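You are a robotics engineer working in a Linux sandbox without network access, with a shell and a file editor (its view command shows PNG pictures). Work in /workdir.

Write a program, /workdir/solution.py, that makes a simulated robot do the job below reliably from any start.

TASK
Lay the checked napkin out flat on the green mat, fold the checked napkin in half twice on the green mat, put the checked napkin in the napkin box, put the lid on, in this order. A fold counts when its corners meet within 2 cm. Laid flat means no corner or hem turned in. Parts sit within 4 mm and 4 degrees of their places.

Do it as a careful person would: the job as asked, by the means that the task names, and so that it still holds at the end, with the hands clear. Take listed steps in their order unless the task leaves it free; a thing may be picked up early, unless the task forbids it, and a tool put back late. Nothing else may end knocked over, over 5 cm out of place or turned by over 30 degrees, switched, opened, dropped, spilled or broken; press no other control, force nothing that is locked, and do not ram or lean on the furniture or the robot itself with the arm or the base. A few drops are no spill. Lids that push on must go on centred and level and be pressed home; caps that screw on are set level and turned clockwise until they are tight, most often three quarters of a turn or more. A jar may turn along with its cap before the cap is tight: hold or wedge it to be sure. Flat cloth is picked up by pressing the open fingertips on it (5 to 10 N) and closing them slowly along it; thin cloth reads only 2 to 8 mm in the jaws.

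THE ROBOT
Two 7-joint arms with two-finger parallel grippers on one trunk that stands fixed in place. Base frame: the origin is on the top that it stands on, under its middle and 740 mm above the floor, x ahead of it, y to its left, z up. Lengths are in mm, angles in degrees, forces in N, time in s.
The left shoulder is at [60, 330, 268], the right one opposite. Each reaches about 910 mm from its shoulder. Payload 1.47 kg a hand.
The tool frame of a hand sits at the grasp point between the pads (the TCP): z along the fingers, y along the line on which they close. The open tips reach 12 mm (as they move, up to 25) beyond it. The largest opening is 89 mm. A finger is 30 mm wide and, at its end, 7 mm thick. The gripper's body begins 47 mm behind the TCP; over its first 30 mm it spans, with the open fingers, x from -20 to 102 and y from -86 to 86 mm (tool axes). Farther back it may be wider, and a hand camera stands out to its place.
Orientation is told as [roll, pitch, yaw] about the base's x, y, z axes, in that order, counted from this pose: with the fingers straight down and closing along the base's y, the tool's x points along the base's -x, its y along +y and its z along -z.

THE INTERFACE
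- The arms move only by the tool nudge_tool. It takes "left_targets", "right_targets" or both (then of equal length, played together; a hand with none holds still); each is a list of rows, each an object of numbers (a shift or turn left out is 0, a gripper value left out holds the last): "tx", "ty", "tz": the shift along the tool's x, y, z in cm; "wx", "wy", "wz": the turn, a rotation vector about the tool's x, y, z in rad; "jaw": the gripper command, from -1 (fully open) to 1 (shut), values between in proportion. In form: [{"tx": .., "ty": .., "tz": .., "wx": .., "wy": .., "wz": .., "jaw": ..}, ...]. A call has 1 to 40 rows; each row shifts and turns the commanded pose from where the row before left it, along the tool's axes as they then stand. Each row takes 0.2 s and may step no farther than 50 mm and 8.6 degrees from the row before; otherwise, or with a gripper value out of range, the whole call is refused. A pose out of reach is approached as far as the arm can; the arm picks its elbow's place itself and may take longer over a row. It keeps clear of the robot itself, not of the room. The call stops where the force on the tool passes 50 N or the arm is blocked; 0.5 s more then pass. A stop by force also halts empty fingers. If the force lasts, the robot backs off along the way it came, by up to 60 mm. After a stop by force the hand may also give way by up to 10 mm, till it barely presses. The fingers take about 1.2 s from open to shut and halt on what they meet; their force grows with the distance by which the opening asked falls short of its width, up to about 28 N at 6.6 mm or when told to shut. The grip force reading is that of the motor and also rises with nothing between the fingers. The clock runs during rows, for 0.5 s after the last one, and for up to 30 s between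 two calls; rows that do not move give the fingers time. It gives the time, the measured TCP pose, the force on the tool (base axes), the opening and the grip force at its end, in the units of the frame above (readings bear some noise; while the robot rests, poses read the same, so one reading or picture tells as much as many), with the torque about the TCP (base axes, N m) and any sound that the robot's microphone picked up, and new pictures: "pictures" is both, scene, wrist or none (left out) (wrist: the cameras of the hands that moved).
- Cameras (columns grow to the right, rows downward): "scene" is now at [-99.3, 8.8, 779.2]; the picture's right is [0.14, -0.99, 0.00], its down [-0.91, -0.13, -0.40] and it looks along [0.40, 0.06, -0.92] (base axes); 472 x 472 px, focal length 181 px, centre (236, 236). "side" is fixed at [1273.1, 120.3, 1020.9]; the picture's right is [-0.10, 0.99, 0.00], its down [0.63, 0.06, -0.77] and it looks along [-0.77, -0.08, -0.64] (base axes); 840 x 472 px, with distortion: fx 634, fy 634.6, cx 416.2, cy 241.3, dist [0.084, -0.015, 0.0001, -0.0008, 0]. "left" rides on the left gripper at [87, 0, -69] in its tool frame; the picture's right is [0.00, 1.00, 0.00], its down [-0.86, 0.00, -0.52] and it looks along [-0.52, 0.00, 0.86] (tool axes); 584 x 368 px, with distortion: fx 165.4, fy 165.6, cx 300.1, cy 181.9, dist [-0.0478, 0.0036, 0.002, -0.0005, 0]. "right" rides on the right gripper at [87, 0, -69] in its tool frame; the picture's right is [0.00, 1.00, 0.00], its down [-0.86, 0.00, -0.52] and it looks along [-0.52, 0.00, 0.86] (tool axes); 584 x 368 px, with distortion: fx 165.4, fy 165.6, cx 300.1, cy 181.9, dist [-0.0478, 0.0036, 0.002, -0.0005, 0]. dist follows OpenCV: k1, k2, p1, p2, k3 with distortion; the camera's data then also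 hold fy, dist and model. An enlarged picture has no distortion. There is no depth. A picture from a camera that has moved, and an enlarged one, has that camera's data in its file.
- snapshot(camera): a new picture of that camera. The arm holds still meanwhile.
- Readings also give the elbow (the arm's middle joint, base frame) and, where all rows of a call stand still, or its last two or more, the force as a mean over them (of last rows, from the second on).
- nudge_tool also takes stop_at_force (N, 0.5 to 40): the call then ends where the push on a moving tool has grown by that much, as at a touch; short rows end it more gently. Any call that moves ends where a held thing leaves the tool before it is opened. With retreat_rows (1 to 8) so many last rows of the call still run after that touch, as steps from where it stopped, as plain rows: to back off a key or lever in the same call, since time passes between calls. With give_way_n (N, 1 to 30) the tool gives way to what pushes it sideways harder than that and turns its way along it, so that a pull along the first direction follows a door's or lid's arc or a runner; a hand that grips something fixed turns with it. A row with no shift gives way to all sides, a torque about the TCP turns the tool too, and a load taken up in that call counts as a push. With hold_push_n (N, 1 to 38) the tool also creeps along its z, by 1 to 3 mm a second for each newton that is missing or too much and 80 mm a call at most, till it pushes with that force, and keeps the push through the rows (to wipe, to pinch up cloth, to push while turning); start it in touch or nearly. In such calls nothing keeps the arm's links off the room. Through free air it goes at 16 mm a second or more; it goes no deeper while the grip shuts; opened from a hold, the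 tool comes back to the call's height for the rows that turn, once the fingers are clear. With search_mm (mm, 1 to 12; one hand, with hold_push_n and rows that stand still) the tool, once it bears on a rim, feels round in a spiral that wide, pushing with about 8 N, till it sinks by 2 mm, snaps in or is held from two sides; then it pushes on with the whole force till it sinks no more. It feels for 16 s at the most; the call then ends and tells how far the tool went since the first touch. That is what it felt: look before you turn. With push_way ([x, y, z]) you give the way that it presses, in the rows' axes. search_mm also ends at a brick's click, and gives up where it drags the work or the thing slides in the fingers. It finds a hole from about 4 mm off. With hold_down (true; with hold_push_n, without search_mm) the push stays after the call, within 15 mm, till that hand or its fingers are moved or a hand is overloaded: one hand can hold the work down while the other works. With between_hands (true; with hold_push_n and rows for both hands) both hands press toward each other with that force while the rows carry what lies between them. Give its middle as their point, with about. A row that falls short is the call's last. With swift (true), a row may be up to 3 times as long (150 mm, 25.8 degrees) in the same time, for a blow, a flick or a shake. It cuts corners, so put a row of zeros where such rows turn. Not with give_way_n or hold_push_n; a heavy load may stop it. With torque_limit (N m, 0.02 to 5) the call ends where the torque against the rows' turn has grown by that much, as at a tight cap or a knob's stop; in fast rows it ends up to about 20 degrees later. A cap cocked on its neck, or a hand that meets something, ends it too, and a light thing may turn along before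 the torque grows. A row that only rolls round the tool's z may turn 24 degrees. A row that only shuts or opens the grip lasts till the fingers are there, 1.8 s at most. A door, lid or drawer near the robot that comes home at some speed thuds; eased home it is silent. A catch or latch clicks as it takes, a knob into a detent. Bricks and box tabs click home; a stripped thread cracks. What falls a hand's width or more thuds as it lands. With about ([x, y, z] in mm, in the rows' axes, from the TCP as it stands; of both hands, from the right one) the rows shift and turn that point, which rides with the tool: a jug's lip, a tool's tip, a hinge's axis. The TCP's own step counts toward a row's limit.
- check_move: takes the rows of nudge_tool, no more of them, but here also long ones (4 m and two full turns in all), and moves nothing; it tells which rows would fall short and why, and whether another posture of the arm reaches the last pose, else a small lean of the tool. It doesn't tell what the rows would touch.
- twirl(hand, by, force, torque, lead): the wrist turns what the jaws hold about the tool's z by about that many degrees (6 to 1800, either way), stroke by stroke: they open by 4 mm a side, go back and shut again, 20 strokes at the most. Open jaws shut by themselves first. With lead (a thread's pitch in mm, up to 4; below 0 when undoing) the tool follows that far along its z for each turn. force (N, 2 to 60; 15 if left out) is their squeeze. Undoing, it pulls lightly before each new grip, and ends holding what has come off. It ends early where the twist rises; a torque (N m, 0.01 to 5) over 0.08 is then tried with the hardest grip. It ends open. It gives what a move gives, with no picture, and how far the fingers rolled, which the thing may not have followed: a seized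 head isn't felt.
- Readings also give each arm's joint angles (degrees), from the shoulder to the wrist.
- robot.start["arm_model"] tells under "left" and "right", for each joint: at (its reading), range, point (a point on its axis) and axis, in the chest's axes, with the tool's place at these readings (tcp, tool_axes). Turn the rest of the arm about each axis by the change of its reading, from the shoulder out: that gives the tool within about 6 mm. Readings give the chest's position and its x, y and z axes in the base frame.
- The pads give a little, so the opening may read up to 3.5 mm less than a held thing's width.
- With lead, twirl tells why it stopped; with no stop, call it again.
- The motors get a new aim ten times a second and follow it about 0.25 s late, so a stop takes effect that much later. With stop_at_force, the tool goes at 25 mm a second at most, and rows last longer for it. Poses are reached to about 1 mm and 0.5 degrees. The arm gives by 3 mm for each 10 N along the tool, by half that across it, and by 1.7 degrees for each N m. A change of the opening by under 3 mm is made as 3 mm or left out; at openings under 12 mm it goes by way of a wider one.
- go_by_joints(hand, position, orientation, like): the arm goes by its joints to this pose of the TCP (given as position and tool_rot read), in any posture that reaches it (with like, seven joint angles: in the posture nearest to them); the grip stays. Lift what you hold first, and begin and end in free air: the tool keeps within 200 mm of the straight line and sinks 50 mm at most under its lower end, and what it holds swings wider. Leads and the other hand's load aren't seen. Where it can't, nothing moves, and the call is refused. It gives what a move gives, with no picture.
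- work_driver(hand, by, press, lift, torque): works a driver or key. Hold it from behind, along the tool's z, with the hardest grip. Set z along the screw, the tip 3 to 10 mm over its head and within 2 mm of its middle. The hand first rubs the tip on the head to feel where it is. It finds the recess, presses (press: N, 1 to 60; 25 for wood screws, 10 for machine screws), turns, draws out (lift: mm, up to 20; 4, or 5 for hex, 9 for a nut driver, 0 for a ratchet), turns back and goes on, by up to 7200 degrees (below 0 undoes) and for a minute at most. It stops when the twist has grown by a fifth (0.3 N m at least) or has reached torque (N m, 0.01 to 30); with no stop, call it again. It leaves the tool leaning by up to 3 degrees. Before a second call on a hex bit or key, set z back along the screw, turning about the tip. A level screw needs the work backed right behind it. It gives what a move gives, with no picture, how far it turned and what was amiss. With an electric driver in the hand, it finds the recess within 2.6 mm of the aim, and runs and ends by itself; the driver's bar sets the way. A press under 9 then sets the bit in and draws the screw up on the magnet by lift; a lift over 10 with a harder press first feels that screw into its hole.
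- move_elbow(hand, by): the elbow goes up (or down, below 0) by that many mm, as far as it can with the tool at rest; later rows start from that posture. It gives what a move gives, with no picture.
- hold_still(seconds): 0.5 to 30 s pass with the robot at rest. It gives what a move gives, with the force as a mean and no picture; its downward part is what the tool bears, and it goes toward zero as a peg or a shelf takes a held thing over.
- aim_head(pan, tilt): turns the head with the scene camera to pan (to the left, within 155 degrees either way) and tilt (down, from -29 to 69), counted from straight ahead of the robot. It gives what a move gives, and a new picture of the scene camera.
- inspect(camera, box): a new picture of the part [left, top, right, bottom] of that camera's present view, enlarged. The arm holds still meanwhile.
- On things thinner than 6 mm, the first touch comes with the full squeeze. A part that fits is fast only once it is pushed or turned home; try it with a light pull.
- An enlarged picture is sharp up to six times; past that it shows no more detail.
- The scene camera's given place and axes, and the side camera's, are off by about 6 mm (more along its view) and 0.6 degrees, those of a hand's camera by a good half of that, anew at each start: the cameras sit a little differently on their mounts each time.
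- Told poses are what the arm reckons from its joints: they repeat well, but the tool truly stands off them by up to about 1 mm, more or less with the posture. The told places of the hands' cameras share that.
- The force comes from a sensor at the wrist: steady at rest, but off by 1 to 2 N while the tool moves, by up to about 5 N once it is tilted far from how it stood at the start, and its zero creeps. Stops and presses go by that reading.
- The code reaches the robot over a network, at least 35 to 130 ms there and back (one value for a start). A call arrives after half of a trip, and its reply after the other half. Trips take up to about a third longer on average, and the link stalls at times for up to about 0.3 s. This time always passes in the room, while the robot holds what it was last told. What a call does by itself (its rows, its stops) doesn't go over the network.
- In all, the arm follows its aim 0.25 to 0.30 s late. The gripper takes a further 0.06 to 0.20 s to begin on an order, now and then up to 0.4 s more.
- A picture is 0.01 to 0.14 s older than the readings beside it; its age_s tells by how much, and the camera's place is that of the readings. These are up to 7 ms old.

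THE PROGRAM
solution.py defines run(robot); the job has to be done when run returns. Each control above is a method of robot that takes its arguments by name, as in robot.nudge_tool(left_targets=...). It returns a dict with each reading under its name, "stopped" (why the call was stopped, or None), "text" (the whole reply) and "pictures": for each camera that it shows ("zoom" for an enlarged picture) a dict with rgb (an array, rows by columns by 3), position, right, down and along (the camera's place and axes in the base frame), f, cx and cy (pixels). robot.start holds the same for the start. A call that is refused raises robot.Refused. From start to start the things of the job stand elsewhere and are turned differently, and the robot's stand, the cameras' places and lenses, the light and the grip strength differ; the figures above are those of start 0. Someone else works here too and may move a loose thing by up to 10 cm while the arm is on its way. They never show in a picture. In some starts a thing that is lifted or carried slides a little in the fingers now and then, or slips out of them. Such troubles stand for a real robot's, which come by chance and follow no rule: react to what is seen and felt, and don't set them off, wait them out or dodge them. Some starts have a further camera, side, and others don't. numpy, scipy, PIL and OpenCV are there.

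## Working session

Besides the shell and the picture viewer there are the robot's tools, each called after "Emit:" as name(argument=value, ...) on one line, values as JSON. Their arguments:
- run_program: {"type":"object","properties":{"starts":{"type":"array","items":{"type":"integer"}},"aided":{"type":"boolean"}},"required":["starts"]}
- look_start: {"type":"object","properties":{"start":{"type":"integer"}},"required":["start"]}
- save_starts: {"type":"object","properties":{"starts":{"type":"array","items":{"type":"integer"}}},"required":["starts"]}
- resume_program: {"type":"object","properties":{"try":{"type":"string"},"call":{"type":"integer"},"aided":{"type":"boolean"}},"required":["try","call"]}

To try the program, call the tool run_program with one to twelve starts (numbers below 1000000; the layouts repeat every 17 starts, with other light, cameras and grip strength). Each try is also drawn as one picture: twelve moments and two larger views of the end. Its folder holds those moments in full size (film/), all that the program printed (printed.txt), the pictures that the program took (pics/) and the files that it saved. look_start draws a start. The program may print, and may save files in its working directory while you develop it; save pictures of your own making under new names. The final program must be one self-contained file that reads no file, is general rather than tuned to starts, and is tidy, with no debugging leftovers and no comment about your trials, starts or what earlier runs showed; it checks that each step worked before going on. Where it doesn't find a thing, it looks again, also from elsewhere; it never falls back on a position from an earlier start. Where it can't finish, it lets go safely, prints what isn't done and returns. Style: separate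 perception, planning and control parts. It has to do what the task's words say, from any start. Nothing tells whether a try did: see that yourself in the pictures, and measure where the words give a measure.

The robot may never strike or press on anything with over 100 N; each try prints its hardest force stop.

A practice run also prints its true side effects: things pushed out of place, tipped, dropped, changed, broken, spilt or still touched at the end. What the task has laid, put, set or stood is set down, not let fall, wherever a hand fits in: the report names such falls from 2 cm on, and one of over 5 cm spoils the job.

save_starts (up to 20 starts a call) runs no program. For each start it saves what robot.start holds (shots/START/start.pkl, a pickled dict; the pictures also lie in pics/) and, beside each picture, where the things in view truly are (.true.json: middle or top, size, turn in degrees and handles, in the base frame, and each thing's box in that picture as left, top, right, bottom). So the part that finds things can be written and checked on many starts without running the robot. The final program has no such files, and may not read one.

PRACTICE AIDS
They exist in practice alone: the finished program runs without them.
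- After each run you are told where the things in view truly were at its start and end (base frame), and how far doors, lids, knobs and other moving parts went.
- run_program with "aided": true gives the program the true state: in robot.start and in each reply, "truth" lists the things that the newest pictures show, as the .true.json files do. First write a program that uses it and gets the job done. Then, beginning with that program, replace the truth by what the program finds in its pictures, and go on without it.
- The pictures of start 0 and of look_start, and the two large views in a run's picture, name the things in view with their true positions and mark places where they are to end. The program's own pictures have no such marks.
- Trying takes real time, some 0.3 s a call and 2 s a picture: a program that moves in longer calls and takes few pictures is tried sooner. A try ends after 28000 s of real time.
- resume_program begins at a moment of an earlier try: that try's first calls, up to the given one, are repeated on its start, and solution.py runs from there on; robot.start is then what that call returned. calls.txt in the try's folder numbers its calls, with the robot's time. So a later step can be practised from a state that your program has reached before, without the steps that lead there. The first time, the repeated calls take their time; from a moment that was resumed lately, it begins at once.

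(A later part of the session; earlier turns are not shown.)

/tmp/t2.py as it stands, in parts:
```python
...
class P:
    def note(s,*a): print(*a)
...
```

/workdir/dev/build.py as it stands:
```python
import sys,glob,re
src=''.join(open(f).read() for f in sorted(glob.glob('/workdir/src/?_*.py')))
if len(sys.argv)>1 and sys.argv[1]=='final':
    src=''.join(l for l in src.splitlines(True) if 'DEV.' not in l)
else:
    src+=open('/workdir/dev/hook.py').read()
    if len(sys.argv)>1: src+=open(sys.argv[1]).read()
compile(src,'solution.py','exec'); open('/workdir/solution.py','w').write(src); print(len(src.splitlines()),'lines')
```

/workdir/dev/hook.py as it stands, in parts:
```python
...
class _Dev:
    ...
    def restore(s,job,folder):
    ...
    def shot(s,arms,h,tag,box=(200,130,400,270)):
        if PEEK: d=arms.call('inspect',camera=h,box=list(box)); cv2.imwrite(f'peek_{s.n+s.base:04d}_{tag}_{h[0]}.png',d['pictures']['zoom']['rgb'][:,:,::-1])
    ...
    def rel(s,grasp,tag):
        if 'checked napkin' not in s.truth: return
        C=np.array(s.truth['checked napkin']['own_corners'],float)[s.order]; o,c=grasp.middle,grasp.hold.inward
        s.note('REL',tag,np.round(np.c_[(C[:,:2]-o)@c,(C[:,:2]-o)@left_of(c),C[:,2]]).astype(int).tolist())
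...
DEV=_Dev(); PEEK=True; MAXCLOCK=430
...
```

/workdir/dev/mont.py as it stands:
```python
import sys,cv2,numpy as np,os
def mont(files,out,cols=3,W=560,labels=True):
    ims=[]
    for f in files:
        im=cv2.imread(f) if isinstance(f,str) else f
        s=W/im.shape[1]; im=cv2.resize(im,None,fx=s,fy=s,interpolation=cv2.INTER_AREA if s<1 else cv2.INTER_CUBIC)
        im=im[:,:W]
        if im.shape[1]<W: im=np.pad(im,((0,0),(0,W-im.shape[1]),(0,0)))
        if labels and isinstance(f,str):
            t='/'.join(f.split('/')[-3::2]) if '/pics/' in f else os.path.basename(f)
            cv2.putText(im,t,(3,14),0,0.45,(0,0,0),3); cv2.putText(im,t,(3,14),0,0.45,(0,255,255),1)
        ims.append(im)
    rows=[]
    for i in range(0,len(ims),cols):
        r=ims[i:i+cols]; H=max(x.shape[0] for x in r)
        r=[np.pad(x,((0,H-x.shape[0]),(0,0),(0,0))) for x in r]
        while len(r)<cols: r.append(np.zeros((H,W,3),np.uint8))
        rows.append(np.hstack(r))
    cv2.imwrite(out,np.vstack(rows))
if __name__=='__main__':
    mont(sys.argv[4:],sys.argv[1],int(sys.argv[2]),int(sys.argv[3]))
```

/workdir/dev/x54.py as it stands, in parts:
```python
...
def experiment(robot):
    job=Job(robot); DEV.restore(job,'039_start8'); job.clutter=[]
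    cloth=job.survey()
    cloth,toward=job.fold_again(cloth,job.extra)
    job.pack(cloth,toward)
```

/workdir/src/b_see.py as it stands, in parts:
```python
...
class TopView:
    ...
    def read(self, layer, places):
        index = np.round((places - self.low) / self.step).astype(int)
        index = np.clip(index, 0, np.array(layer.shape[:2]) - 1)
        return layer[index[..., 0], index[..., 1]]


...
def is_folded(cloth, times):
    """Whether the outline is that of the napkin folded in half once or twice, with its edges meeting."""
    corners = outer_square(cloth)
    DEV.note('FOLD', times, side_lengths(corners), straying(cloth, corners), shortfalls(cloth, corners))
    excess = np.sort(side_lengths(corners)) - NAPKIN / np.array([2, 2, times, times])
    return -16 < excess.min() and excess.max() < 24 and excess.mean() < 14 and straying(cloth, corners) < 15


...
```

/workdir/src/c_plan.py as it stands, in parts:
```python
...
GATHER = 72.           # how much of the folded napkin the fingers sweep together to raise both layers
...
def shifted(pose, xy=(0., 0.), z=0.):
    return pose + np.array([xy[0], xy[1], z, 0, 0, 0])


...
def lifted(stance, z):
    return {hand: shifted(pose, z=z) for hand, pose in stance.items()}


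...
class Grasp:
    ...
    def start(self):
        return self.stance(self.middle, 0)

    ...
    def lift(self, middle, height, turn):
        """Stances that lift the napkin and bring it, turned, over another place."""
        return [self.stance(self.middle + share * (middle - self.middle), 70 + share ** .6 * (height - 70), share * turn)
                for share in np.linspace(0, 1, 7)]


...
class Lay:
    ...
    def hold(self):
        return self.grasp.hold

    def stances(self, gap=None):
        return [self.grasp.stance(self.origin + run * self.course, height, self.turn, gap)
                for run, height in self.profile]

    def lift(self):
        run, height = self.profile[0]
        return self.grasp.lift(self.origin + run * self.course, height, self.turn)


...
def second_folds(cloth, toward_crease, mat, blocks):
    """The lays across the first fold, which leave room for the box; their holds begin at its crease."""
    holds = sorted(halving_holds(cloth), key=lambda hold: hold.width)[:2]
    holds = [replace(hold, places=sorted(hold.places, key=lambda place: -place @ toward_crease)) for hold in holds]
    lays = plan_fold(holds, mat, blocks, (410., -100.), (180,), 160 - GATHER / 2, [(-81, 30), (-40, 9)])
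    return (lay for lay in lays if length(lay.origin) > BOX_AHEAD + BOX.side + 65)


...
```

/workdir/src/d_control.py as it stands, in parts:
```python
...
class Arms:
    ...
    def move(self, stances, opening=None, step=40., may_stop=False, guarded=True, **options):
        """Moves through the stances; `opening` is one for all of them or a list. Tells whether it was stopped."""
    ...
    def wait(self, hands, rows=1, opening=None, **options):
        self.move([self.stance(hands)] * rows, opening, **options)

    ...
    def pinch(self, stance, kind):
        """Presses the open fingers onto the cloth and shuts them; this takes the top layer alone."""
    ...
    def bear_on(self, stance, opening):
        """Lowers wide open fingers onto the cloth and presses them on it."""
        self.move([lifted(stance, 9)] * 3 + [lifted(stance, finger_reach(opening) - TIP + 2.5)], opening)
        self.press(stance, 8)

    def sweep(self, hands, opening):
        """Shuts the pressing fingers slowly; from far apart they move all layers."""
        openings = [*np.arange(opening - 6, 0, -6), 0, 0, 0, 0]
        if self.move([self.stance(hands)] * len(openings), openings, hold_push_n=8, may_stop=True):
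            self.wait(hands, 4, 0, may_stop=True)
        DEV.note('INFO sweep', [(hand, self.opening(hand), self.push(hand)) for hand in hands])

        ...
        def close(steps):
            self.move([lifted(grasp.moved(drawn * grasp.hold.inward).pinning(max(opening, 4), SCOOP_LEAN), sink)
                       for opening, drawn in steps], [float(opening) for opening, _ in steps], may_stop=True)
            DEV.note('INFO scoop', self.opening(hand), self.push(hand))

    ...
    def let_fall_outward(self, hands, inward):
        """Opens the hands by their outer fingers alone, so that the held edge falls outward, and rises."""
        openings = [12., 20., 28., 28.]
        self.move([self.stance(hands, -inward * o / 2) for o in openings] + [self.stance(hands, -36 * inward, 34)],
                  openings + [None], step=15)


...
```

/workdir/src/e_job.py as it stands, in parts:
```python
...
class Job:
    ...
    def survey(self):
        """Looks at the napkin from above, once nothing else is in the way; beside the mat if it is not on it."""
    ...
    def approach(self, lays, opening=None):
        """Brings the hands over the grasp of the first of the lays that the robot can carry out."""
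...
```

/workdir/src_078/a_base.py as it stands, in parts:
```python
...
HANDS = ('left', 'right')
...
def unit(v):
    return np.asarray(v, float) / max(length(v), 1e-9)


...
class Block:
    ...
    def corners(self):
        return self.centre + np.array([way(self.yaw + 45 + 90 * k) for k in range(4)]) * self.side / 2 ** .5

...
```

View /workdir/v/m.png

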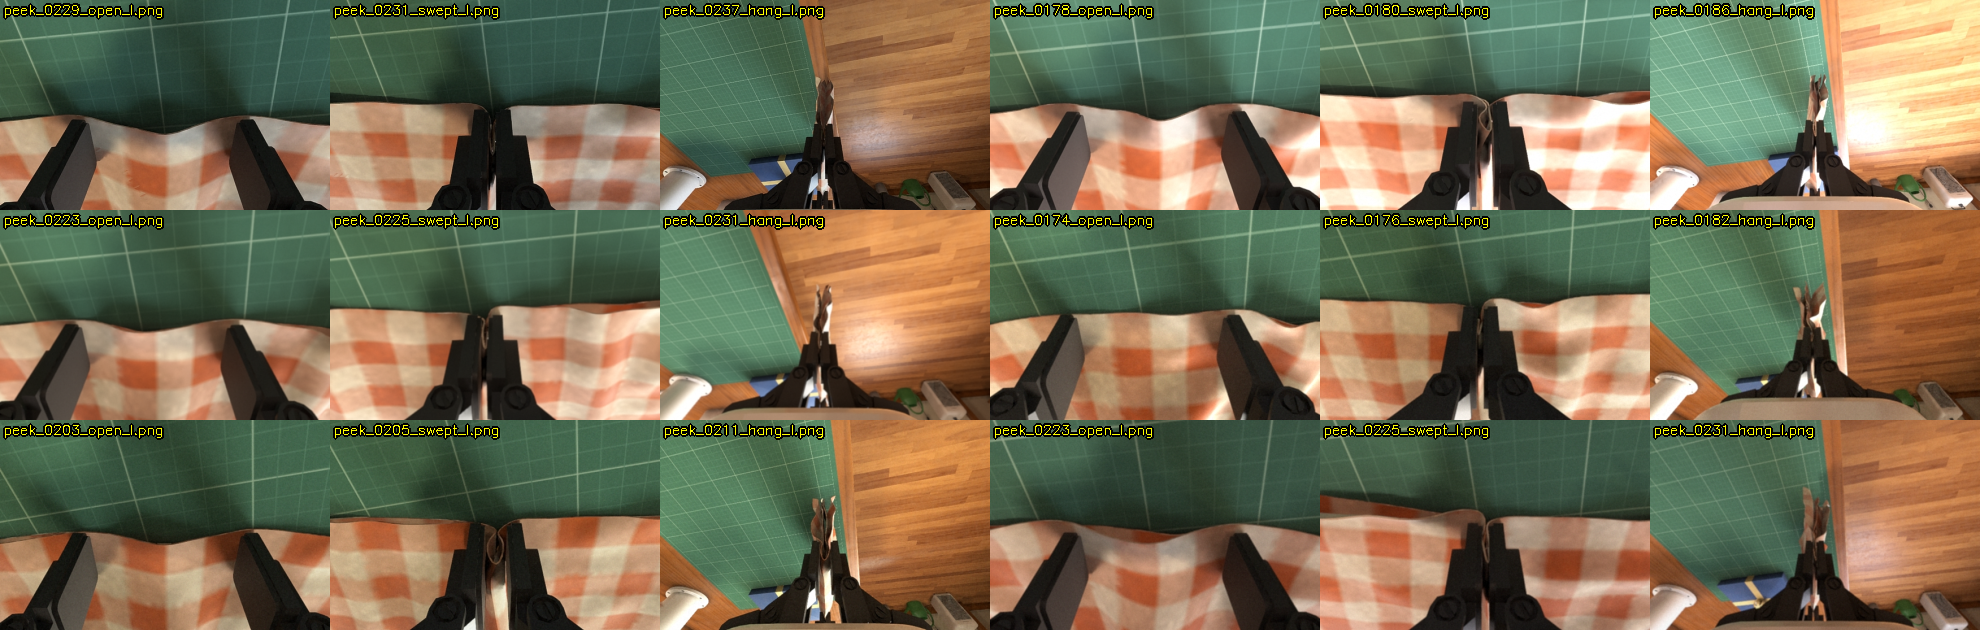

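```bash
cd /workdir; for s in 5 7 1 15 12 6 14 10 0; do echo "== $s"; awk '/STAGE folded once/{f=1} /REL swept/{if(f){print; exit}} f' runs/079_start$s/log.txt | grep -E "nudge.* l:|REL (before|swept)" | tail -5 | sed -E 's/ j\[[^]]*\]//g; s/ r:.*//' | cut -c1-200; done
```

```text
== 5
  NOTE REL before [[-154, 75, 1], [-152, 80, 17], [154, 74, 3], [157, 76, 1]]
[222 1151s c383.6] nudge 5  l:[397.4   5.9  20.9] [  0.    0.1 -95.4] F[-0.1, 0.1, 0.4] M[-0.02, -0.03, 0.0] o72.0 g0
[223 1159s c385.2] nudge 2 {'hold_push_n': 8} l:[399.3   4.4  19.7] [  0.1  -0.1 -95.5] F[-0.9, 1.0, 7.9] M[0.03, 0.05, 0.0] o73.0 g2
[230 1222s c397.8] nudge 15 {'hold_push_n': 8} l:[399.1   3.6  26.6] [  0.4  -0.2 -95.5] F[-0.1, -0.1, 8.5] M[-0.01, -0.02, 0.01] o3.2 g28
  NOTE REL swept [[-119, 83, 1], [-116, 86, 16], [122, 78, 3], [125, 81, 1]]
== 7
  NOTE REL before [[-157, 76, 1], [-155, 81, 1], [156, 80, 1], [155, 81, 1]]
[171 777s c296.6] nudge 5  l:[402.   12.4  20.1] [  0.1   0.1 -95.7] F[-0.5, 0.3, 0.8] M[0.01, -0.03, -0.01] o72.0 g0
[172 782s c297.6] nudge 2 {'hold_push_n': 8} l:[402.2  11.9  19.3] [  0.    0.  -95.8] F[-1.1, 1.9, 11.1] M[0.11, 0.24, -0.01] o73.6 g4
[179 897s c319.2] nudge 15 {'hold_push_n': 8} l:[402.2  10.2  27. ] [  0.1  -0.4 -96.2] F[-1.4, 0.0, 7.8] M[0.05, 0.17, 0.01] o7.2 g7
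  NOTE REL swept [[-125, 84, 1], [-120, 88, 1], [129, 84, 1], [127, 84, 2]]
== 1
  NOTE REL before [[-122, 50, 4], [-155, 79, 8], [155, 75, 10], [153, 78, 7]]
[249 1289s c435.4] nudge 5  l:[399.8   9.8  20.4] [  0.   -0.2 -96.3] F[-0.3, 0.9, 2.3] M[-0.02, 0.01, 0.02] o72.0 g0
[250 1293s c436.4] nudge 2 {'hold_push_n': 8} l:[399.8   9.7  20.1] [  0.1  -0.2 -96.3] F[-0.4, 1.8, 6.3] M[0.02, 0.01, 0.01] o72.4 g2
[257 1405s c458.1] nudge 15 {'hold_push_n': 8} l:[400.4   8.5  26.9] [  0.   -0.3 -96. ] F[-0.8, -0.7, 7.7] M[-0.03, 0.01, 0.03] o6.5 g3
  NOTE REL swept [[-89, 57, 3], [-119, 88, 8], [127, 77, 10], [123, 80, 7]]
== 15
  NOTE REL before [[-130, 50, 2], [-155, 77, 6], [159, 76, 1], [155, 78, 11]]
[192 996s c351.5] nudge 5  l:[451.7 -24.1  20.3] [  0.1  -0.1 -99.4] F[-0.5, -0.3, 2.0] M[0.08, -0.02, 0.0] o72.0 g1
[193 1001s c352.6] nudge 2 {'hold_push_n': 8} l:[452.1 -24.5  19.9] [  0.1  -0.2 -99.4] F[-1.1, 1.3, 7.6] M[0.13, 0.08, -0.03] o72.4 g2
[200 1149s c373.6] nudge 15 {'hold_push_n': 8} l:[452.6 -25.5  27.2] [  0.1  -0.2 -99. ] F[-1.6, 0.4, 9.0] M[0.11, -0.04, 0.02] o6.0 g3
  NOTE REL swept [[-99, 55, 2], [-120, 85, 7], [133, 77, 1], [126, 78, 12]]
== 12
  NOTE REL before [[-162, 74, 1], [-157, 78, 9], [154, 73, 9], [153, 77, 8]]
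[216 1277s c402.8] nudge 5  l:[304.6  11.9  20.7] [ -0.1   0.1 -96.1] F[0.2, -0.1, -0.1] M[0.0, 0.03, -0.01] o72.0 g0
[217 1282s c403.9] nudge 2 {'hold_push_n': 8} l:[305.5  10.7  19.3] [ -0.2   0.  -96. ] F[-0.9, 2.4, 10.5] M[0.08, 0.17, -0.03] o73.6 g4
[224 1401s c420.5] nudge 15 {'hold_push_n': 8} l:[305.8   9.7  26.7] [  0.2  -0.5 -96.3] F[0.0, -0.9, 7.8] M[-0.07, 0.03, -0.02] o3.2 g7
  NOTE REL swept [[-132, 77, 1], [-126, 82, 7], [117, 84, 9], [119, 87, 9]]
== 6
  NOTE REL before [[-160, 63, 1], [-151, 72, 17], [151, 82, 1], [152, 82, 9]]
[167 958s c318.8] nudge 5  l:[401.1  13.5  20.7] [ -0.2   0.1 -97.8] F[-0.1, -0.2, 0.2] M[0.05, 0.0, 0.01] o71.7 g0
[168 962s c319.9] nudge 2 {'hold_push_n': 8} l:[401.9  13.   19.2] [ -0.1   0.1 -97.8] F[-1.1, 1.3, 8.3] M[0.1, 0.09, 0.0] o73.0 g2
[175 1053s c336.3] nudge 15 {'hold_push_n': 8} l:[402.5  12.   25.8] [  0.4  -0.1 -97.9] F[-0.6, -0.4, 8.2] M[-0.03, 0.04, 0.02] o2.9 g25
  NOTE REL swept [[-128, 72, 1], [-116, 81, 17], [117, 87, 1], [117, 89, 10]]
== 14
  NOTE REL before [[-164, 73, 1], [-152, 74, 14], [152, 78, 5], [158, 79, 10]]
[196 1013s c348.7] nudge 5  l:[406.5 -22.3  21.4] [  -0.1    0.  -100.7] F[0.5, -0.1, 2.1] M[-0.04, -0.01, -0.02] o71.5 g0
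[197 1018s c349.7] nudge 2 {'hold_push_n': 8} l:[407.1 -22.5  20.8] [  -0.1    0.  -100.8] F[-0.5, 0.6, 8.0] M[0.0, 0.13, 0.0] o72.5 g3
[204 1107s c365.2] nudge 15 {'hold_push_n': 8} l:[407.3 -23.1  27.9] [   0.1   -0.3 -100.7] F[0.1, 0.2, 6.5] M[-0.03, 0.07, -0.01] o10.3 g21
  NOTE REL swept [[-131, 84, 1], [-119, 83, 14], [125, 85, 5], [129, 84, 9]]
== 10
  NOTE REL before [[-134, 67, 1], [-155, 78, 15], [164, 60, 1], [147, 63, 12]]
[216 1308s c408.5] nudge 5  l:[400.3  -1.   21.8] [ -0.2  -0.1 -96.5] F[0.1, -0.2, 0.4] M[0.03, 0.01, 0.0] o72.0 g0
[217 1313s c409.6] nudge 2 {'hold_push_n': 8} l:[401.1  -1.2  19.3] [ -0.1  -0.1 -96.5] F[-1.0, 1.3, 9.1] M[0.1, 0.07, -0.02] o73.2 g3
[224 1399s c426.3] nudge 15 {'hold_push_n': 8} l:[401.4  -2.8  26.4] [  0.1  -0.2 -96.8] F[-0.2, -0.8, 7.8] M[0.03, 0.06, 0.0] o3.2 g28
  NOTE REL swept [[-98, 77, 1], [-112, 94, 16], [138, 62, 1], [121, 63, 12]]
== 0
  NOTE REL before [[-125, 48, 1], [-156, 81, 4], [163, 68, 1], [153, 73, 14]]
[230 1358s c436.5] nudge 5  l:[310.7  48.2  20.8] [ -0.2   0.1 -90.3] F[0.1, -0.3, 0.5] M[0.08, -0.01, 0.01] o71.6 g0
[231 1363s c437.6] nudge 2 {'hold_push_n': 8} l:[311.7  47.8  19.5] [ -0.2  -0.1 -90.1] F[-0.6, 1.9, 12.2] M[0.13, 0.17, -0.02] o73.3 g4
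[238 1432s c450.9] nudge 15 {'hold_push_n': 8} l:[312.   47.   26.7] [  0.2  -0.4 -90.1] F[1.3, -0.5, 6.8] M[0.07, -0.01, -0.01] o2.6 g28
  NOTE REL swept [[-98, 57, 1], [-122, 93, 5], [135, 73, 1], [124, 77, 14]]
```

```bash
cd /workdir; sed -n '/def fold_over/,/def pack/p' src_033/e_job.py; sed -n '/^def plan_fold/,/^def plan_pack/p' src_033/c_plan.py | head -70; for d in runs/02[2-9]_* runs/03[0-8]_*; do n=$(grep -c "STAGE folded twice" $d/log.txt 2>/dev/null); if [ "$n" != "0" ] && [ -n "$n" ]; then echo "$d: $(awk '/TRUE napkin/{l=$0} /STAGE folded (once|twice)/{print $4, l}' $d/log.txt | sed -E 's/TRUE napkin.*open//' | tr '\n' '|')"; fi; done
```

```text
    def fold_over(self, lay, weights):
        """With the edge in hand, trails the free half onto the mat and lays the edge onto its corners."""
        self.arms.move(lay.lift(), step=35)
        self.arms.wait(HANDS, 4)
        self.arms.move(lay.stances(), step=18)
        run, height = lay.profile[-1]
        planned = lay.grasp.stance(lay.origin, 0, lay.turn, lay.hold.width)
        lower = self.lower_corners(lay, [pose[:2] for pose in planned.values()], leeway=45)
        aimed = aim_at_corners(lay, lower, weights)
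        run = (lay.origin + run * lay.course - aimed.origin) @ aimed.course
        self.arms.move(replace(aimed, profile=[(0.5 * run + 6, 0.55 * height), (16, 18)]).stances(), step=15)
        aimed = aim_at_corners(lay, self.lower_corners(lay, lower, leeway=20), weights)
        self.arms.move(replace(aimed, profile=[(4, 8), (0, 4)]).stances(), step=8)
        DEV.note('landed', aimed.origin, aimed.course)
        DEV.peek(self.arms, 'landed')
        self.arms.let_fall_outward(HANDS, aimed.course)
        DEV.peek(self.arms, 'released')
        self.arms.sweep(flattening_grasp(aimed), 66)
        DEV.peek(self.arms, 'swept')
        return self.survey()

    def fold_once(self, cloth):
        """Gives the folded napkin and the way from its hems to its crease."""
        lay = self.approach(first_folds(cloth, self.mat))
        self.arms.pinch(lay.grasp)
        cloth = self.fold_over(lay, weights=(0.5, 0.5))
        DEV.stage(self, 'folded once', lay.course)
        if not is_folded(cloth, 1):
            raise Setback('the first fold is askew')
        return cloth, lay.course

    def fold_again(self, cloth, toward_crease):
        """Folds the other way, aiming at the corner on the side where all four corners are to meet."""
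        lay = self.approach(second_folds(cloth, self.mat), BITE + 10)
        self.arms.scoop(lay.grasp, thickness=1.6)
        weights = [0.8 if (place - lay.grasp.middle) @ toward_crease < 0 else 0.2 for place in lay.hold.places]
        cloth = self.fold_over(lay, weights)
        DEV.stage(self, 'folded twice', lay.course)
        if not is_folded(cloth, 2):
            raise Setback('the second fold is askew')
        return cloth, lay.course

    # ----- packing --------------------------------------------------------------------

    def pack(self, cloth, toward_crease):
def plan_fold(holds, mat, courses, hanging):
    """Lifts a hold and trails the napkin's free half onto the mat; the origin is where its hem comes to lie."""
    profile = [(-70, hanging + 22), (-60, hanging + 2), (0, hanging - 18), (90, hanging - 42), (200, hanging - 147)]
    options = []
    for rank, hold in enumerate(holds):
        for grasp, course, dx, dy in itertools.product(grasps_for(hold), courses, (0, -30, 30), (0, 45, -45, 80)):
            turn = wrap(course - heading(hold.inward))
            middle = work_centre(mat) + [dx, dy]
            outline = np.array([[1, 1], [1, -1], [-1.4, 1], [-1.4, -1]]) * [NAPKIN / 4, hold.width / 2]
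            if mat.margin(middle + turned(outline, course)) > 18:
                cost = 8 * rank + 0.1 * length([dx, dy]) + 0.1 * abs(turn) + abs(wrap(course, 90))
                options.append((cost, Lay(grasp, turn, way(course), middle - NAPKIN / 4 * way(course), profile)))
    return feasible(options, lambda lay: lay.stances() + [
        lay.grasp.stance(lay.origin + run * lay.course, 0, lay.turn) for run in (-10, 60)])


def first_folds(cloth, mat):
    short = shortfalls(cloth, outer_square(cloth))
    holds = edge_holds(cloth, SHALLOW)
    holds = [holds[k] for k in np.argsort(short + np.roll(short, -1))]
    return plan_fold(holds, mat, (90, -90, 80, 100, -80, -100), NAPKIN - BITE)


def second_folds(cloth, mat):
    holds = [hold for hold in edge_holds(cloth, BITE, NARROW_GAP) if hold.width < 0.7 * NAPKIN]
    return plan_fold(holds, mat, (0, 180, 15, -15, 165, -165), NAPKIN - BITE)


def aim_at_corners(lay, lower, weights):
    """The lay with its origin where the hands bring the held edge onto the lower corners, and its course squared."""
    along = lower[1] - lower[0]
    skew = np.clip(wrap(heading(normal_toward(along, lay.course)) - heading(lay.course)), -8, 8) * 2 * min(weights)
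    course = turned(lay.course, skew)
    half = normal_toward(course, along) * lay.hold.width / 2
    origin = np.average([lower[0] + half, lower[1] - half], 0, weights) + (BITE - 1) * course
    return replace(lay, turn=lay.turn + skew, course=course, origin=origin)


def flattening_grasp(lay):
    """Where the inner fingers pin the top layer of a fold while the outer ones sweep its edge out."""
    stance = lay.grasp.stance(lay.origin + 32 * lay.course, 0, lay.turn)
    hold = replace(lay.hold, places=[pose[:2] for pose in stance.values()], inward=lay.course)
    return Grasp(hold, {hand: pose[3] for hand, pose in stance.items()})


def plan_packing(cloth, toward_crease, box):
runs/022_start14: once    0.49 top 14.0 d [302, 4, 307, 7, 303, 306]|twice    0.26 top 20.0 d [16, 15, 24, 22, 17, 9]|
runs/022_start3: once    0.49 top 16.0 d [309, 11, 305, 6, 308, 306]|twice    0.27 top 40.0 d [19, 93, 171, 212, 110, 210]|
runs/022_start9: once    0.48 top 16.0 d [20, 298, 13, 305, 312, 290]|twice    0.26 top 23.0 d [21, 32, 18, 3, 18, 18]|
runs/027_start3: once    0.49 top 16.0 d [302, 32, 287, 21, 302, 289]|twice    0.25 top 21.0 d [27, 13, 18, 20, 21, 30]|
runs/028_start1: once    0.5 top 23.0 d [41, 298, 14, 310, 307, 302]|twice    0.26 top 29.0 d [38, 50, 22, 41, 23, 54]|
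runs/028_start10: once    0.48 top 20.0 d [309, 9, 272, 61, 304, 278]|twice    0.23 top 44.0 d [69, 30, 98, 66, 41, 118]|
runs/028_start2: once    0.5 top 15.0 d [312, 12, 312, 11, 309, 315]|twice    0.32 top 29.0 d [83, 141, 157, 10, 163, 88]|
runs/028_start5: once    0.52 top 14.0 d [289, 23, 310, 18, 299, 301]|twice    0.29 top 17.0 d [16, 27, 30, 17, 40, 18]|
runs/028_start6: once    0.49 top 17.0 d [5, 308, 16, 309, 308, 309]|twice    0.26 top 25.0 d [9, 11, 158, 161, 14, 160]|
runs/028_start7: once    0.51 top 22.0 d [39, 312, 19, 294, 295, 312]|twice    0.25 top 29.0 d [112, 151, 46, 69, 51, 145]|
runs/028_start9: once    0.5 top 16.0 d [12, 299, 19, 311, 299, 311]|twice    0.26 top 43.0 d [112, 85, 141, 204, 174, 109]|
runs/038_start2: twice    0.26 top 16.0 d [7, 9, 26, 23, 9, 22]|
```

```bash
cd /workdir; f=""; for s in 5 12 6 7; do f="$f $(ls runs/079_start$s/peek_*_open_l.png)"; done; g=""; for s in 5 12 6 7; do for t in runs/079_start$s/top_*.png; do :; done; done; python3 - <<'EOF'
import glob,re,cv2,numpy as np
rows=[]
for s in (5,12,6,7):
    L=open(f'/workdir/runs/079_start{s}/log.txt').read()
    a=cv2.resize(cv2.imread(glob.glob(f'/workdir/runs/079_start{s}/peek_*_open_l.png')[0]),(480,336))
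    tops=sorted(glob.glob(f'/workdir/runs/079_start{s}/top_*.png'))
    k={5:-4,12:-4,6:-2,7:-4}[s]
    t=cv2.imread(tops[k]); t=cv2.resize(t,(480,371))
    rows.append(np.vstack([a,t]))
cv2.imwrite('/workdir/v/m.png',np.hstack(rows))
EOF
```

```text
(no output)
```

View /workdir/v/m.png

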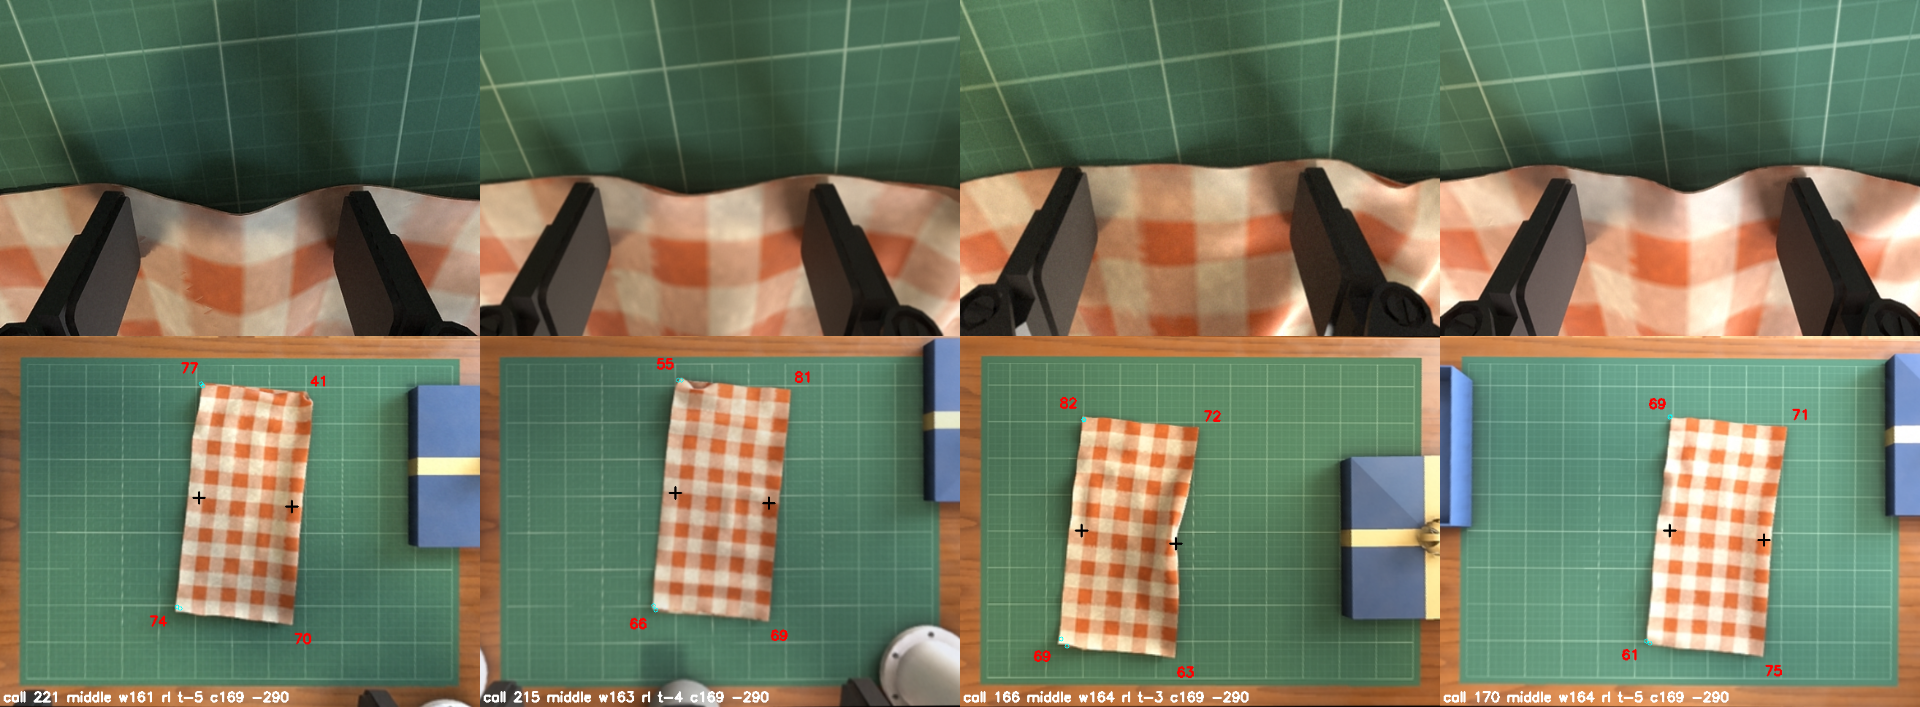

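```bash
cd /workdir; f=""; for s in 5 12 6 7 14 15; do f="$f $(ls runs/079_start$s/peek_*_open_l.png)"; done; python3 dev/mont.py v/m.png 3 640 $f; awk '/STAGE flat/{f=1} /STAGE folded once/{exit} f' runs/079_start6/log.txt | sed -E 's/ j\[[^]]*\]//g; s/ M\[[^]]*\]//g' | cut -c1-250 | grep -v inspe; grep -n "STAGE flat" -B3 runs/079_start6/log.txt | cut -c1-200
```

```text
  NOTE STAGE flat call 147
[148 833s c283.1] nudge 26  l:[221.6 -50.3 109.5] [  0.    0.  179.5] F[-0.2, -0.2, 0.3] o30.1 g0 r:[503.3 -54.7 109. ] [  0.2   0.  179.2] F[-0.6, 0.6, 0.3] o29.4 g0
[149 834s c283.1] check 14 
    ! every row is in reach
  NOTE plan middle w317 lr t-5 c-96 -290
  NOTE REL before [[-157, -151, 3], [-148, 155, 11], [157, -157, 4], [156, 146, 10]]
[150 837s c284.7] nudge 3  l:[220.9 -50.2  27. ] [  0.    0.  179.5] F[0.0, -0.2, 0.2] o30.1 g0 r:[504.3 -53.4  27.6] [  0.2   0.  179.1] F[-0.5, 0.7, 0.2] o29.4 g0
[151 841s c285.8] nudge 2 {'hold_push_n': 5.0} l:[221.2 -51.1  25.5] [  0.    0.1 179.4] F[-0.9, 1.6, 7.9] o30.4 g1 r:[504.7 -53.   26.1] [  0.1   0.1 179.2] F[-0.9, 0.0, 3.7] o29.4 g0
[152 863s c291.4] nudge 1 {'hold_push_n': 5.0} l:[221.2 -50.5  25.6] [  0.1   0.2 179.3] F[-0.8, 0.4, 4.7] o1.9 g28 r:[505.7 -53.2  25.8] [ -0.2  -0.1 179.2] F[-1.2, -0.2, 5.1] o2.6 g5
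[153 868s c292.3] nudge 1  l:[221.1 -49.9  37. ] [  0.    0.1 179.3] F[-0.3, 0.0, 0.1] o1.9 g28 r:[504.  -53.8  36.8] [ -0.1  -0.3 179.2] F[-0.4, 0.6, 0.1] o2.6 g4
  TRUE napkin [[517, -196, 3], [525, 88, 5], [216, 92, 10], [207, -187, 11]] open 0.9 top 25.0 d [284, 309, 279, 310, 417, 420]
  NOTE REL pinched [[-142, -156, 3], [-137, 154, 11], [142, -160, 5], [142, 149, 10]]
[156 892s c296.6] nudge 16  l:[270.9 171.4 203.3] [  0.1   0.  174.5] F[0.2, -0.3, 0.0] o1.9 g28 r:[552.1 143.8 202.4] [  0.    0.1 174.3] F[-0.3, 0.4, 0.0] o2.6 g4
[157 898s c297.9] nudge 3  l:[270.9 171.  203.3] [  0.1   0.1 174.5] F[0.0, -0.4, 0.1] o1.9 g28 r:[552.  143.8 202.7] [  0.    0.1 174.4] F[-0.5, 0.5, 0.1] o2.6 g4
  TRUE napkin [[565, 137, 33], [568, 150, 33], [274, 192, 36], [258, 169, 42]] open 0.09 top 191.0 d [13, 297, 29, 309, 296, 311]
  NOTE REL hang [[286, -155, 33], [287, 154, 42], [299, -157, 33], [311, 140, 36]]
[159 924s c302.6] nudge 19  l:[ 242.  -103.1   28.3] [ -0.1  -0.2 173.9] F[0.2, 0.0, 0.5] o1.9 g28 r:[ 523.9 -132.1   28.9] [ -0.1   0.1 174.3] F[-0.3, 0.6, 0.2] o2.6 g4
  TRUE napkin [[553, 9, 1], [554, 10, 10], [252, 40, 18], [242, 33, 1]] open 0.48 top 22.0 d [9, 304, 21, 312, 303, 313]
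  NOTE REL landed [[157, -156, 1], [150, 156, 1], [158, -157, 10], [158, 147, 18]]
[161 934s c304.9] nudge 7  l:[ 238.1 -139.1   62. ] [  0.   -0.2 174. ] F[0.2, 0.0, -0.2] o27.5 g0 r:[ 520.3 -168.2   62.6] [  0.    0.1 174.4] F[-0.3, 0.7, 0.2] o28.5 g0
[162 943s c311.9] nudge 31  l:[300.9 479.2 260.7] [ -0.1  -0.2 179.8] F[0.2, -0.3, 0.1] o89.0 g0 r:[320.5 -42.3 370.7] [ -0.3  11.9 179.9] F[-0.3, 0.9, 0.8] o89.0 g0
[163 946s c311.9] snaps  {'camera': 'right'}
  TRUE napkin [[553, 10, 1], [554, 10, 9], [252, 41, 17], [242, 33, 1]] open 0.49 top 22.0 d [8, 304, 20, 312, 303, 313]
  NOTE REL end [[158, -156, 1], [150, 156, 1], [158, -157, 9], [159, 147, 17]]
  NOTE RESULT [8, 20, 303, 304, 312, 313] top 22.0
197-  TRUE napkin [[512, -211, 3], [522, 103, 4], [219, 106, 10], [206, -198, 11]] open 0.96 top 11.0 d [314, 303, 304, 306, 432, 436]
198-[147 825s c275.6] inspe  {'camera': 'right', 'box': [201, 0, 488, 202]}
199-  NOTE flat? [315.4 316.3 317.2 314.3] stray 5.7 short [2.  2.9 6.7 1.4] skew 10.6 share 1.06
200:  NOTE STAGE flat call 147
```

View /workdir/v/m.png

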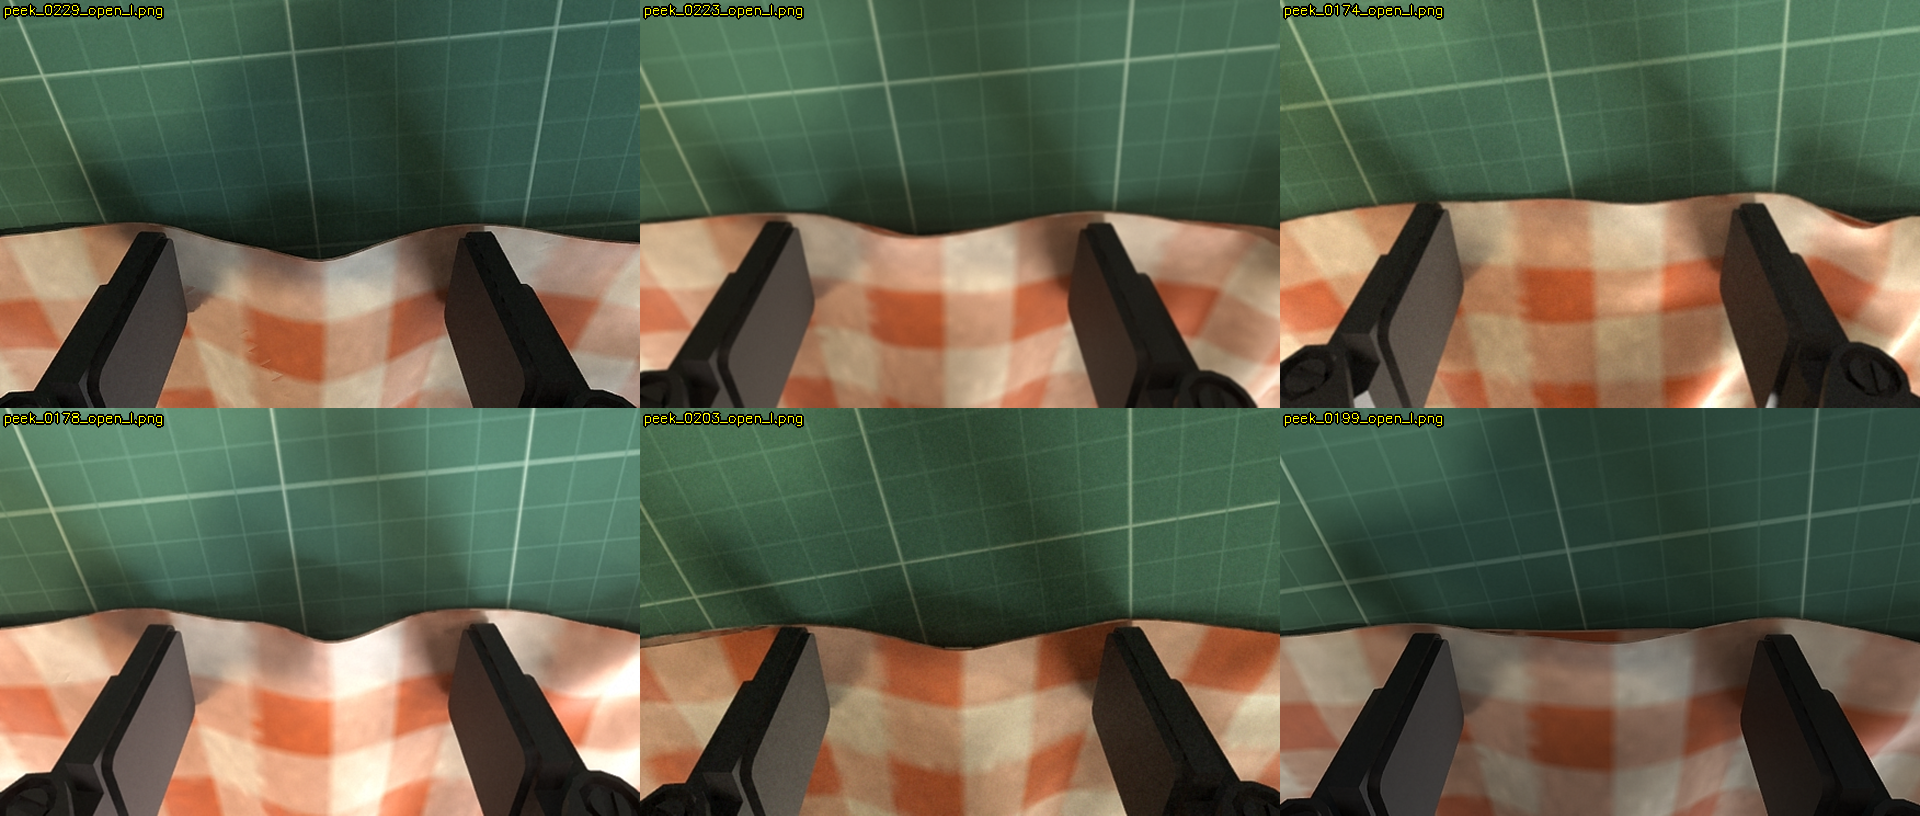

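```bash
cd /workdir; cat > dev/x55.py <<'EOF'
import os
VARS=[('Msweep',5,56),('Mlift',5,60),('old',5,72),('Msweep',-6,56),('Msweep',0,56),('Mlift',-6,60)]
def variant():
    for k in range(len(VARS)):
        try: os.close(os.open(f'/workdir/dev/lock_{k}',os.O_CREAT|os.O_EXCL)); return VARS[k]
        except FileExistsError: pass
def experiment(robot):
    kind,delta,op=variant(); DEV.note('VARIANT',kind,delta,op); print(kind,delta,op)
    job=Job(robot); DEV.restore(job,'039_start8'); job.clutter=[]; arms=job.arms
    cloth=job.survey()
    lay=job.approach(second_folds(cloth,job.extra,job.mat,job.blocks)); grasp=lay.grasp
    DEV.corners(job,lay,'before')
    (leader,at_crease),(follower,at_hems)=grasp.start.items()
    at_hems=shifted(at_hems,delta*lay.hold.inward)
    if kind=='old':
        arms.bear_on({follower:at_hems},GATHER); arms.pinch({leader:at_crease},'middle')
        arms.move([{leader:shifted(at_crease,4*unit(at_crease[:2]-at_hems[:2]),28)}],step=10,may_stop=True)
    else:
        arms.move([{follower:shifted(at_hems,z=50)}],op)
        if kind=='Msweep':
            arms.bear_on({leader:at_crease},GATHER); arms.sweep([leader],GATHER)
            arms.move([{leader:shifted(at_crease,z=12)}],step=10,may_stop=True)
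        else:
            arms.pinch({leader:at_crease},'middle'); arms.move([{leader:shifted(at_crease,z=35)}],step=10,may_stop=True)
        DEV.shot(arms,follower,'above',(150,70,450,290))
        arms.bear_on({follower:at_hems},op)
    DEV.shot(arms,follower,'open'); DEV.rel(grasp,'open')
    arms.sweep([follower],op); DEV.shot(arms,follower,'swept'); DEV.rel(grasp,'swept')
    arms.move([lifted(grasp.start,45)],step=12,may_stop=True)
    run=lay.profile[0][0]; hang=160-GATHER/2
    arms.move(lay.lift(),step=25); arms.wait(HANDS,3); DEV.corners(job,lay,'hang')
    lay=replace(lay,profile=[(run,hang+24),(run,hang+16),(run,hang+16),(run/2-60,hang-16),(-120,65),(-90,38),(-70,24),(-55,16),(-40,9)])
    arms.move(lay.stances(),step=140,swift=True); DEV.corners(job,lay,'landed')
    arms.let_fall_outward(HANDS,-lay.course); cloth=job.survey(); DEV.corners(job,lay,'end'); is_folded(cloth,2)
EOF
rm -f dev/lock_*; python3 dev/build.py dev/x55.py; grep "REL before" runs/078_start8/log.txt | head -1
```

```text
2077 lines
  NOTE REL before [[-156, 73, 1], [-155, 75, 1], [159, 79, 4], [160, 80, 3]]
```

Emit:
resume_program(try="039_start8", call=159, aided=true)

```text
start 8: the program ran to its end; ended at 330 s after 26 calls; force stops 0; side effects: none; picture: runs/080_start8/film.png
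truly, at the start (base frame, mm): checked napkin middle [383.0, -50.0, 22.0], its own corners [[463.0, -90.0, 1.0], [407.0, 15.0, 1.0], [423.0, -12.0, 23.0], [300.0, -149.0, 12.0]], 18% lying open; green mat top [315.0, -50.0, 0.0], turned 90.0 degrees; napkin box top [309.0, 169.0, 4.0], turned -151.0 degrees; napkin box middle [309.0, 169.0, 20.0], turned -151.0 degrees; bow lid middle [294.0, -331.0, 22.0], turned 148.0 degrees
truly, at the end (base frame, mm): checked napkin middle [398.0, -99.0, 3.0], its own corners [[475.0, -40.0, 4.0], [476.0, -45.0, 3.0], [502.0, -48.0, 4.0], [491.0, -40.0, 4.0]], 28% lying open; green mat top [315.0, -50.0, 0.0], turned 90.0 degrees; napkin box top [312.0, 380.0, 4.0], turned -180.0 degrees; napkin box middle [312.0, 380.0, 20.0], turned -180.0 degrees; bow lid middle [312.0, -384.0, 22.0], turned -179.0 degrees
Msweep 5 56
```

Emit:
resume_program(try="039_start8", call=159, aided=true)

```text
start 8: the program ran to its end; ended at 314 s after 27 calls; force stops 0; side effects: none; picture: runs/081_start8/film.png
truly, at the start (base frame, mm): checked napkin middle [383.0, -50.0, 22.0], its own corners [[463.0, -90.0, 1.0], [407.0, 15.0, 1.0], [423.0, -12.0, 23.0], [300.0, -149.0, 12.0]], 18% lying open; green mat top [315.0, -50.0, 0.0], turned 90.0 degrees; napkin box top [309.0, 169.0, 4.0], turned -151.0 degrees; napkin box middle [309.0, 169.0, 20.0], turned -151.0 degrees; bow lid middle [294.0, -331.0, 22.0], turned 148.0 degrees
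truly, at the end (base frame, mm): checked napkin middle [421.0, -136.0, 8.0], its own corners [[488.0, -33.0, 10.0], [465.0, -147.0, 1.0], [536.0, -226.0, 4.0], [479.0, -26.0, 11.0]], 35% lying open; green mat top [315.0, -50.0, 0.0], turned 90.0 degrees; napkin box top [312.0, 380.0, 4.0], turned -180.0 degrees; napkin box middle [312.0, 380.0, 20.0], turned -180.0 degrees; bow lid middle [312.0, -384.0, 22.0], turned -179.0 degrees
Mlift 5 60
```

```bash
cd /workdir; for d in runs/08[0-9]_start8; do echo $d; stat -c %y $d/solution.py $d/log.txt; grep -E "VARIANT|REL|RESULT|INFO|FOLD|EXCEP|Error|Setback|  !" $d/log.txt | cut -c1-170; done
```

```text
runs/080_start8
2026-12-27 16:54:24.552437496 +0000
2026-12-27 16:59:33.487582435 +0000
  NOTE VARIANT Msweep 5 56
    ! every row is in reach
  NOTE REL before [[-156, 73, 1], [-155, 75, 1], [159, 79, 4], [160, 80, 3]]
  NOTE INFO sweep [('right', 8.0, 8.4)]
  NOTE REL open [[-139, 46, 1], [-139, 49, 1], [153, 48, 4], [154, 49, 3]]
  NOTE INFO sweep [('left', 3.1, 9.4)]
  NOTE REL swept [[-113, 72, 1], [-111, 75, 1], [133, 64, 3], [141, 63, 3]]
  NOTE REL hang [[278, 65, 30], [291, 69, 30], [302, 77, 24], [300, 70, 10]]
  NOTE REL landed [[154, 76, 3], [156, 71, 2], [170, 78, 4], [183, 73, 4]]
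  NOTE REL end [[154, 75, 4], [156, 71, 3], [170, 78, 4], [183, 73, 4]]
  NOTE RESULT [5, 14, 16, 16, 26, 28] top 15.0
  NOTE FOLD 2 [172.7 166.3 174.2 160.4] 5.5 [4.7 4.2 7.  4. ]
runs/081_start8
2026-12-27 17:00:31.997060910 +0000
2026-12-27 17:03:15.275593038 +0000
  NOTE VARIANT Mlift 5 60
    ! every row is in reach
  NOTE REL before [[-156, 73, 1], [-155, 75, 1], [159, 79, 4], [160, 80, 3]]
  NOTE REL open [[-149, 59, 2], [-149, 62, 1], [154, 53, 4], [158, 54, 3]]
  NOTE INFO sweep [('left', 8.4, 7.1)]
  NOTE REL swept [[-123, 75, 2], [-123, 78, 1], [126, 71, 3], [131, 73, 3]]
  NOTE REL hang [[286, 76, 23], [210, -28, 1], [285, 84, 35], [294, -25, -35]]
  NOTE REL landed [[166, 83, 10], [164, -32, 1], [157, 89, 12], [248, -96, 4]]
  NOTE REL end [[166, 85, 10], [164, -32, 1], [156, 90, 11], [249, -96, 4]]
  NOTE RESULT [11, 106, 117, 122, 199, 208] top 27.0
  NOTE FOLD 2 [221.4 179.4 251.1 169.7] 21.0 [31.8 23.3 30.9  2. ]
```

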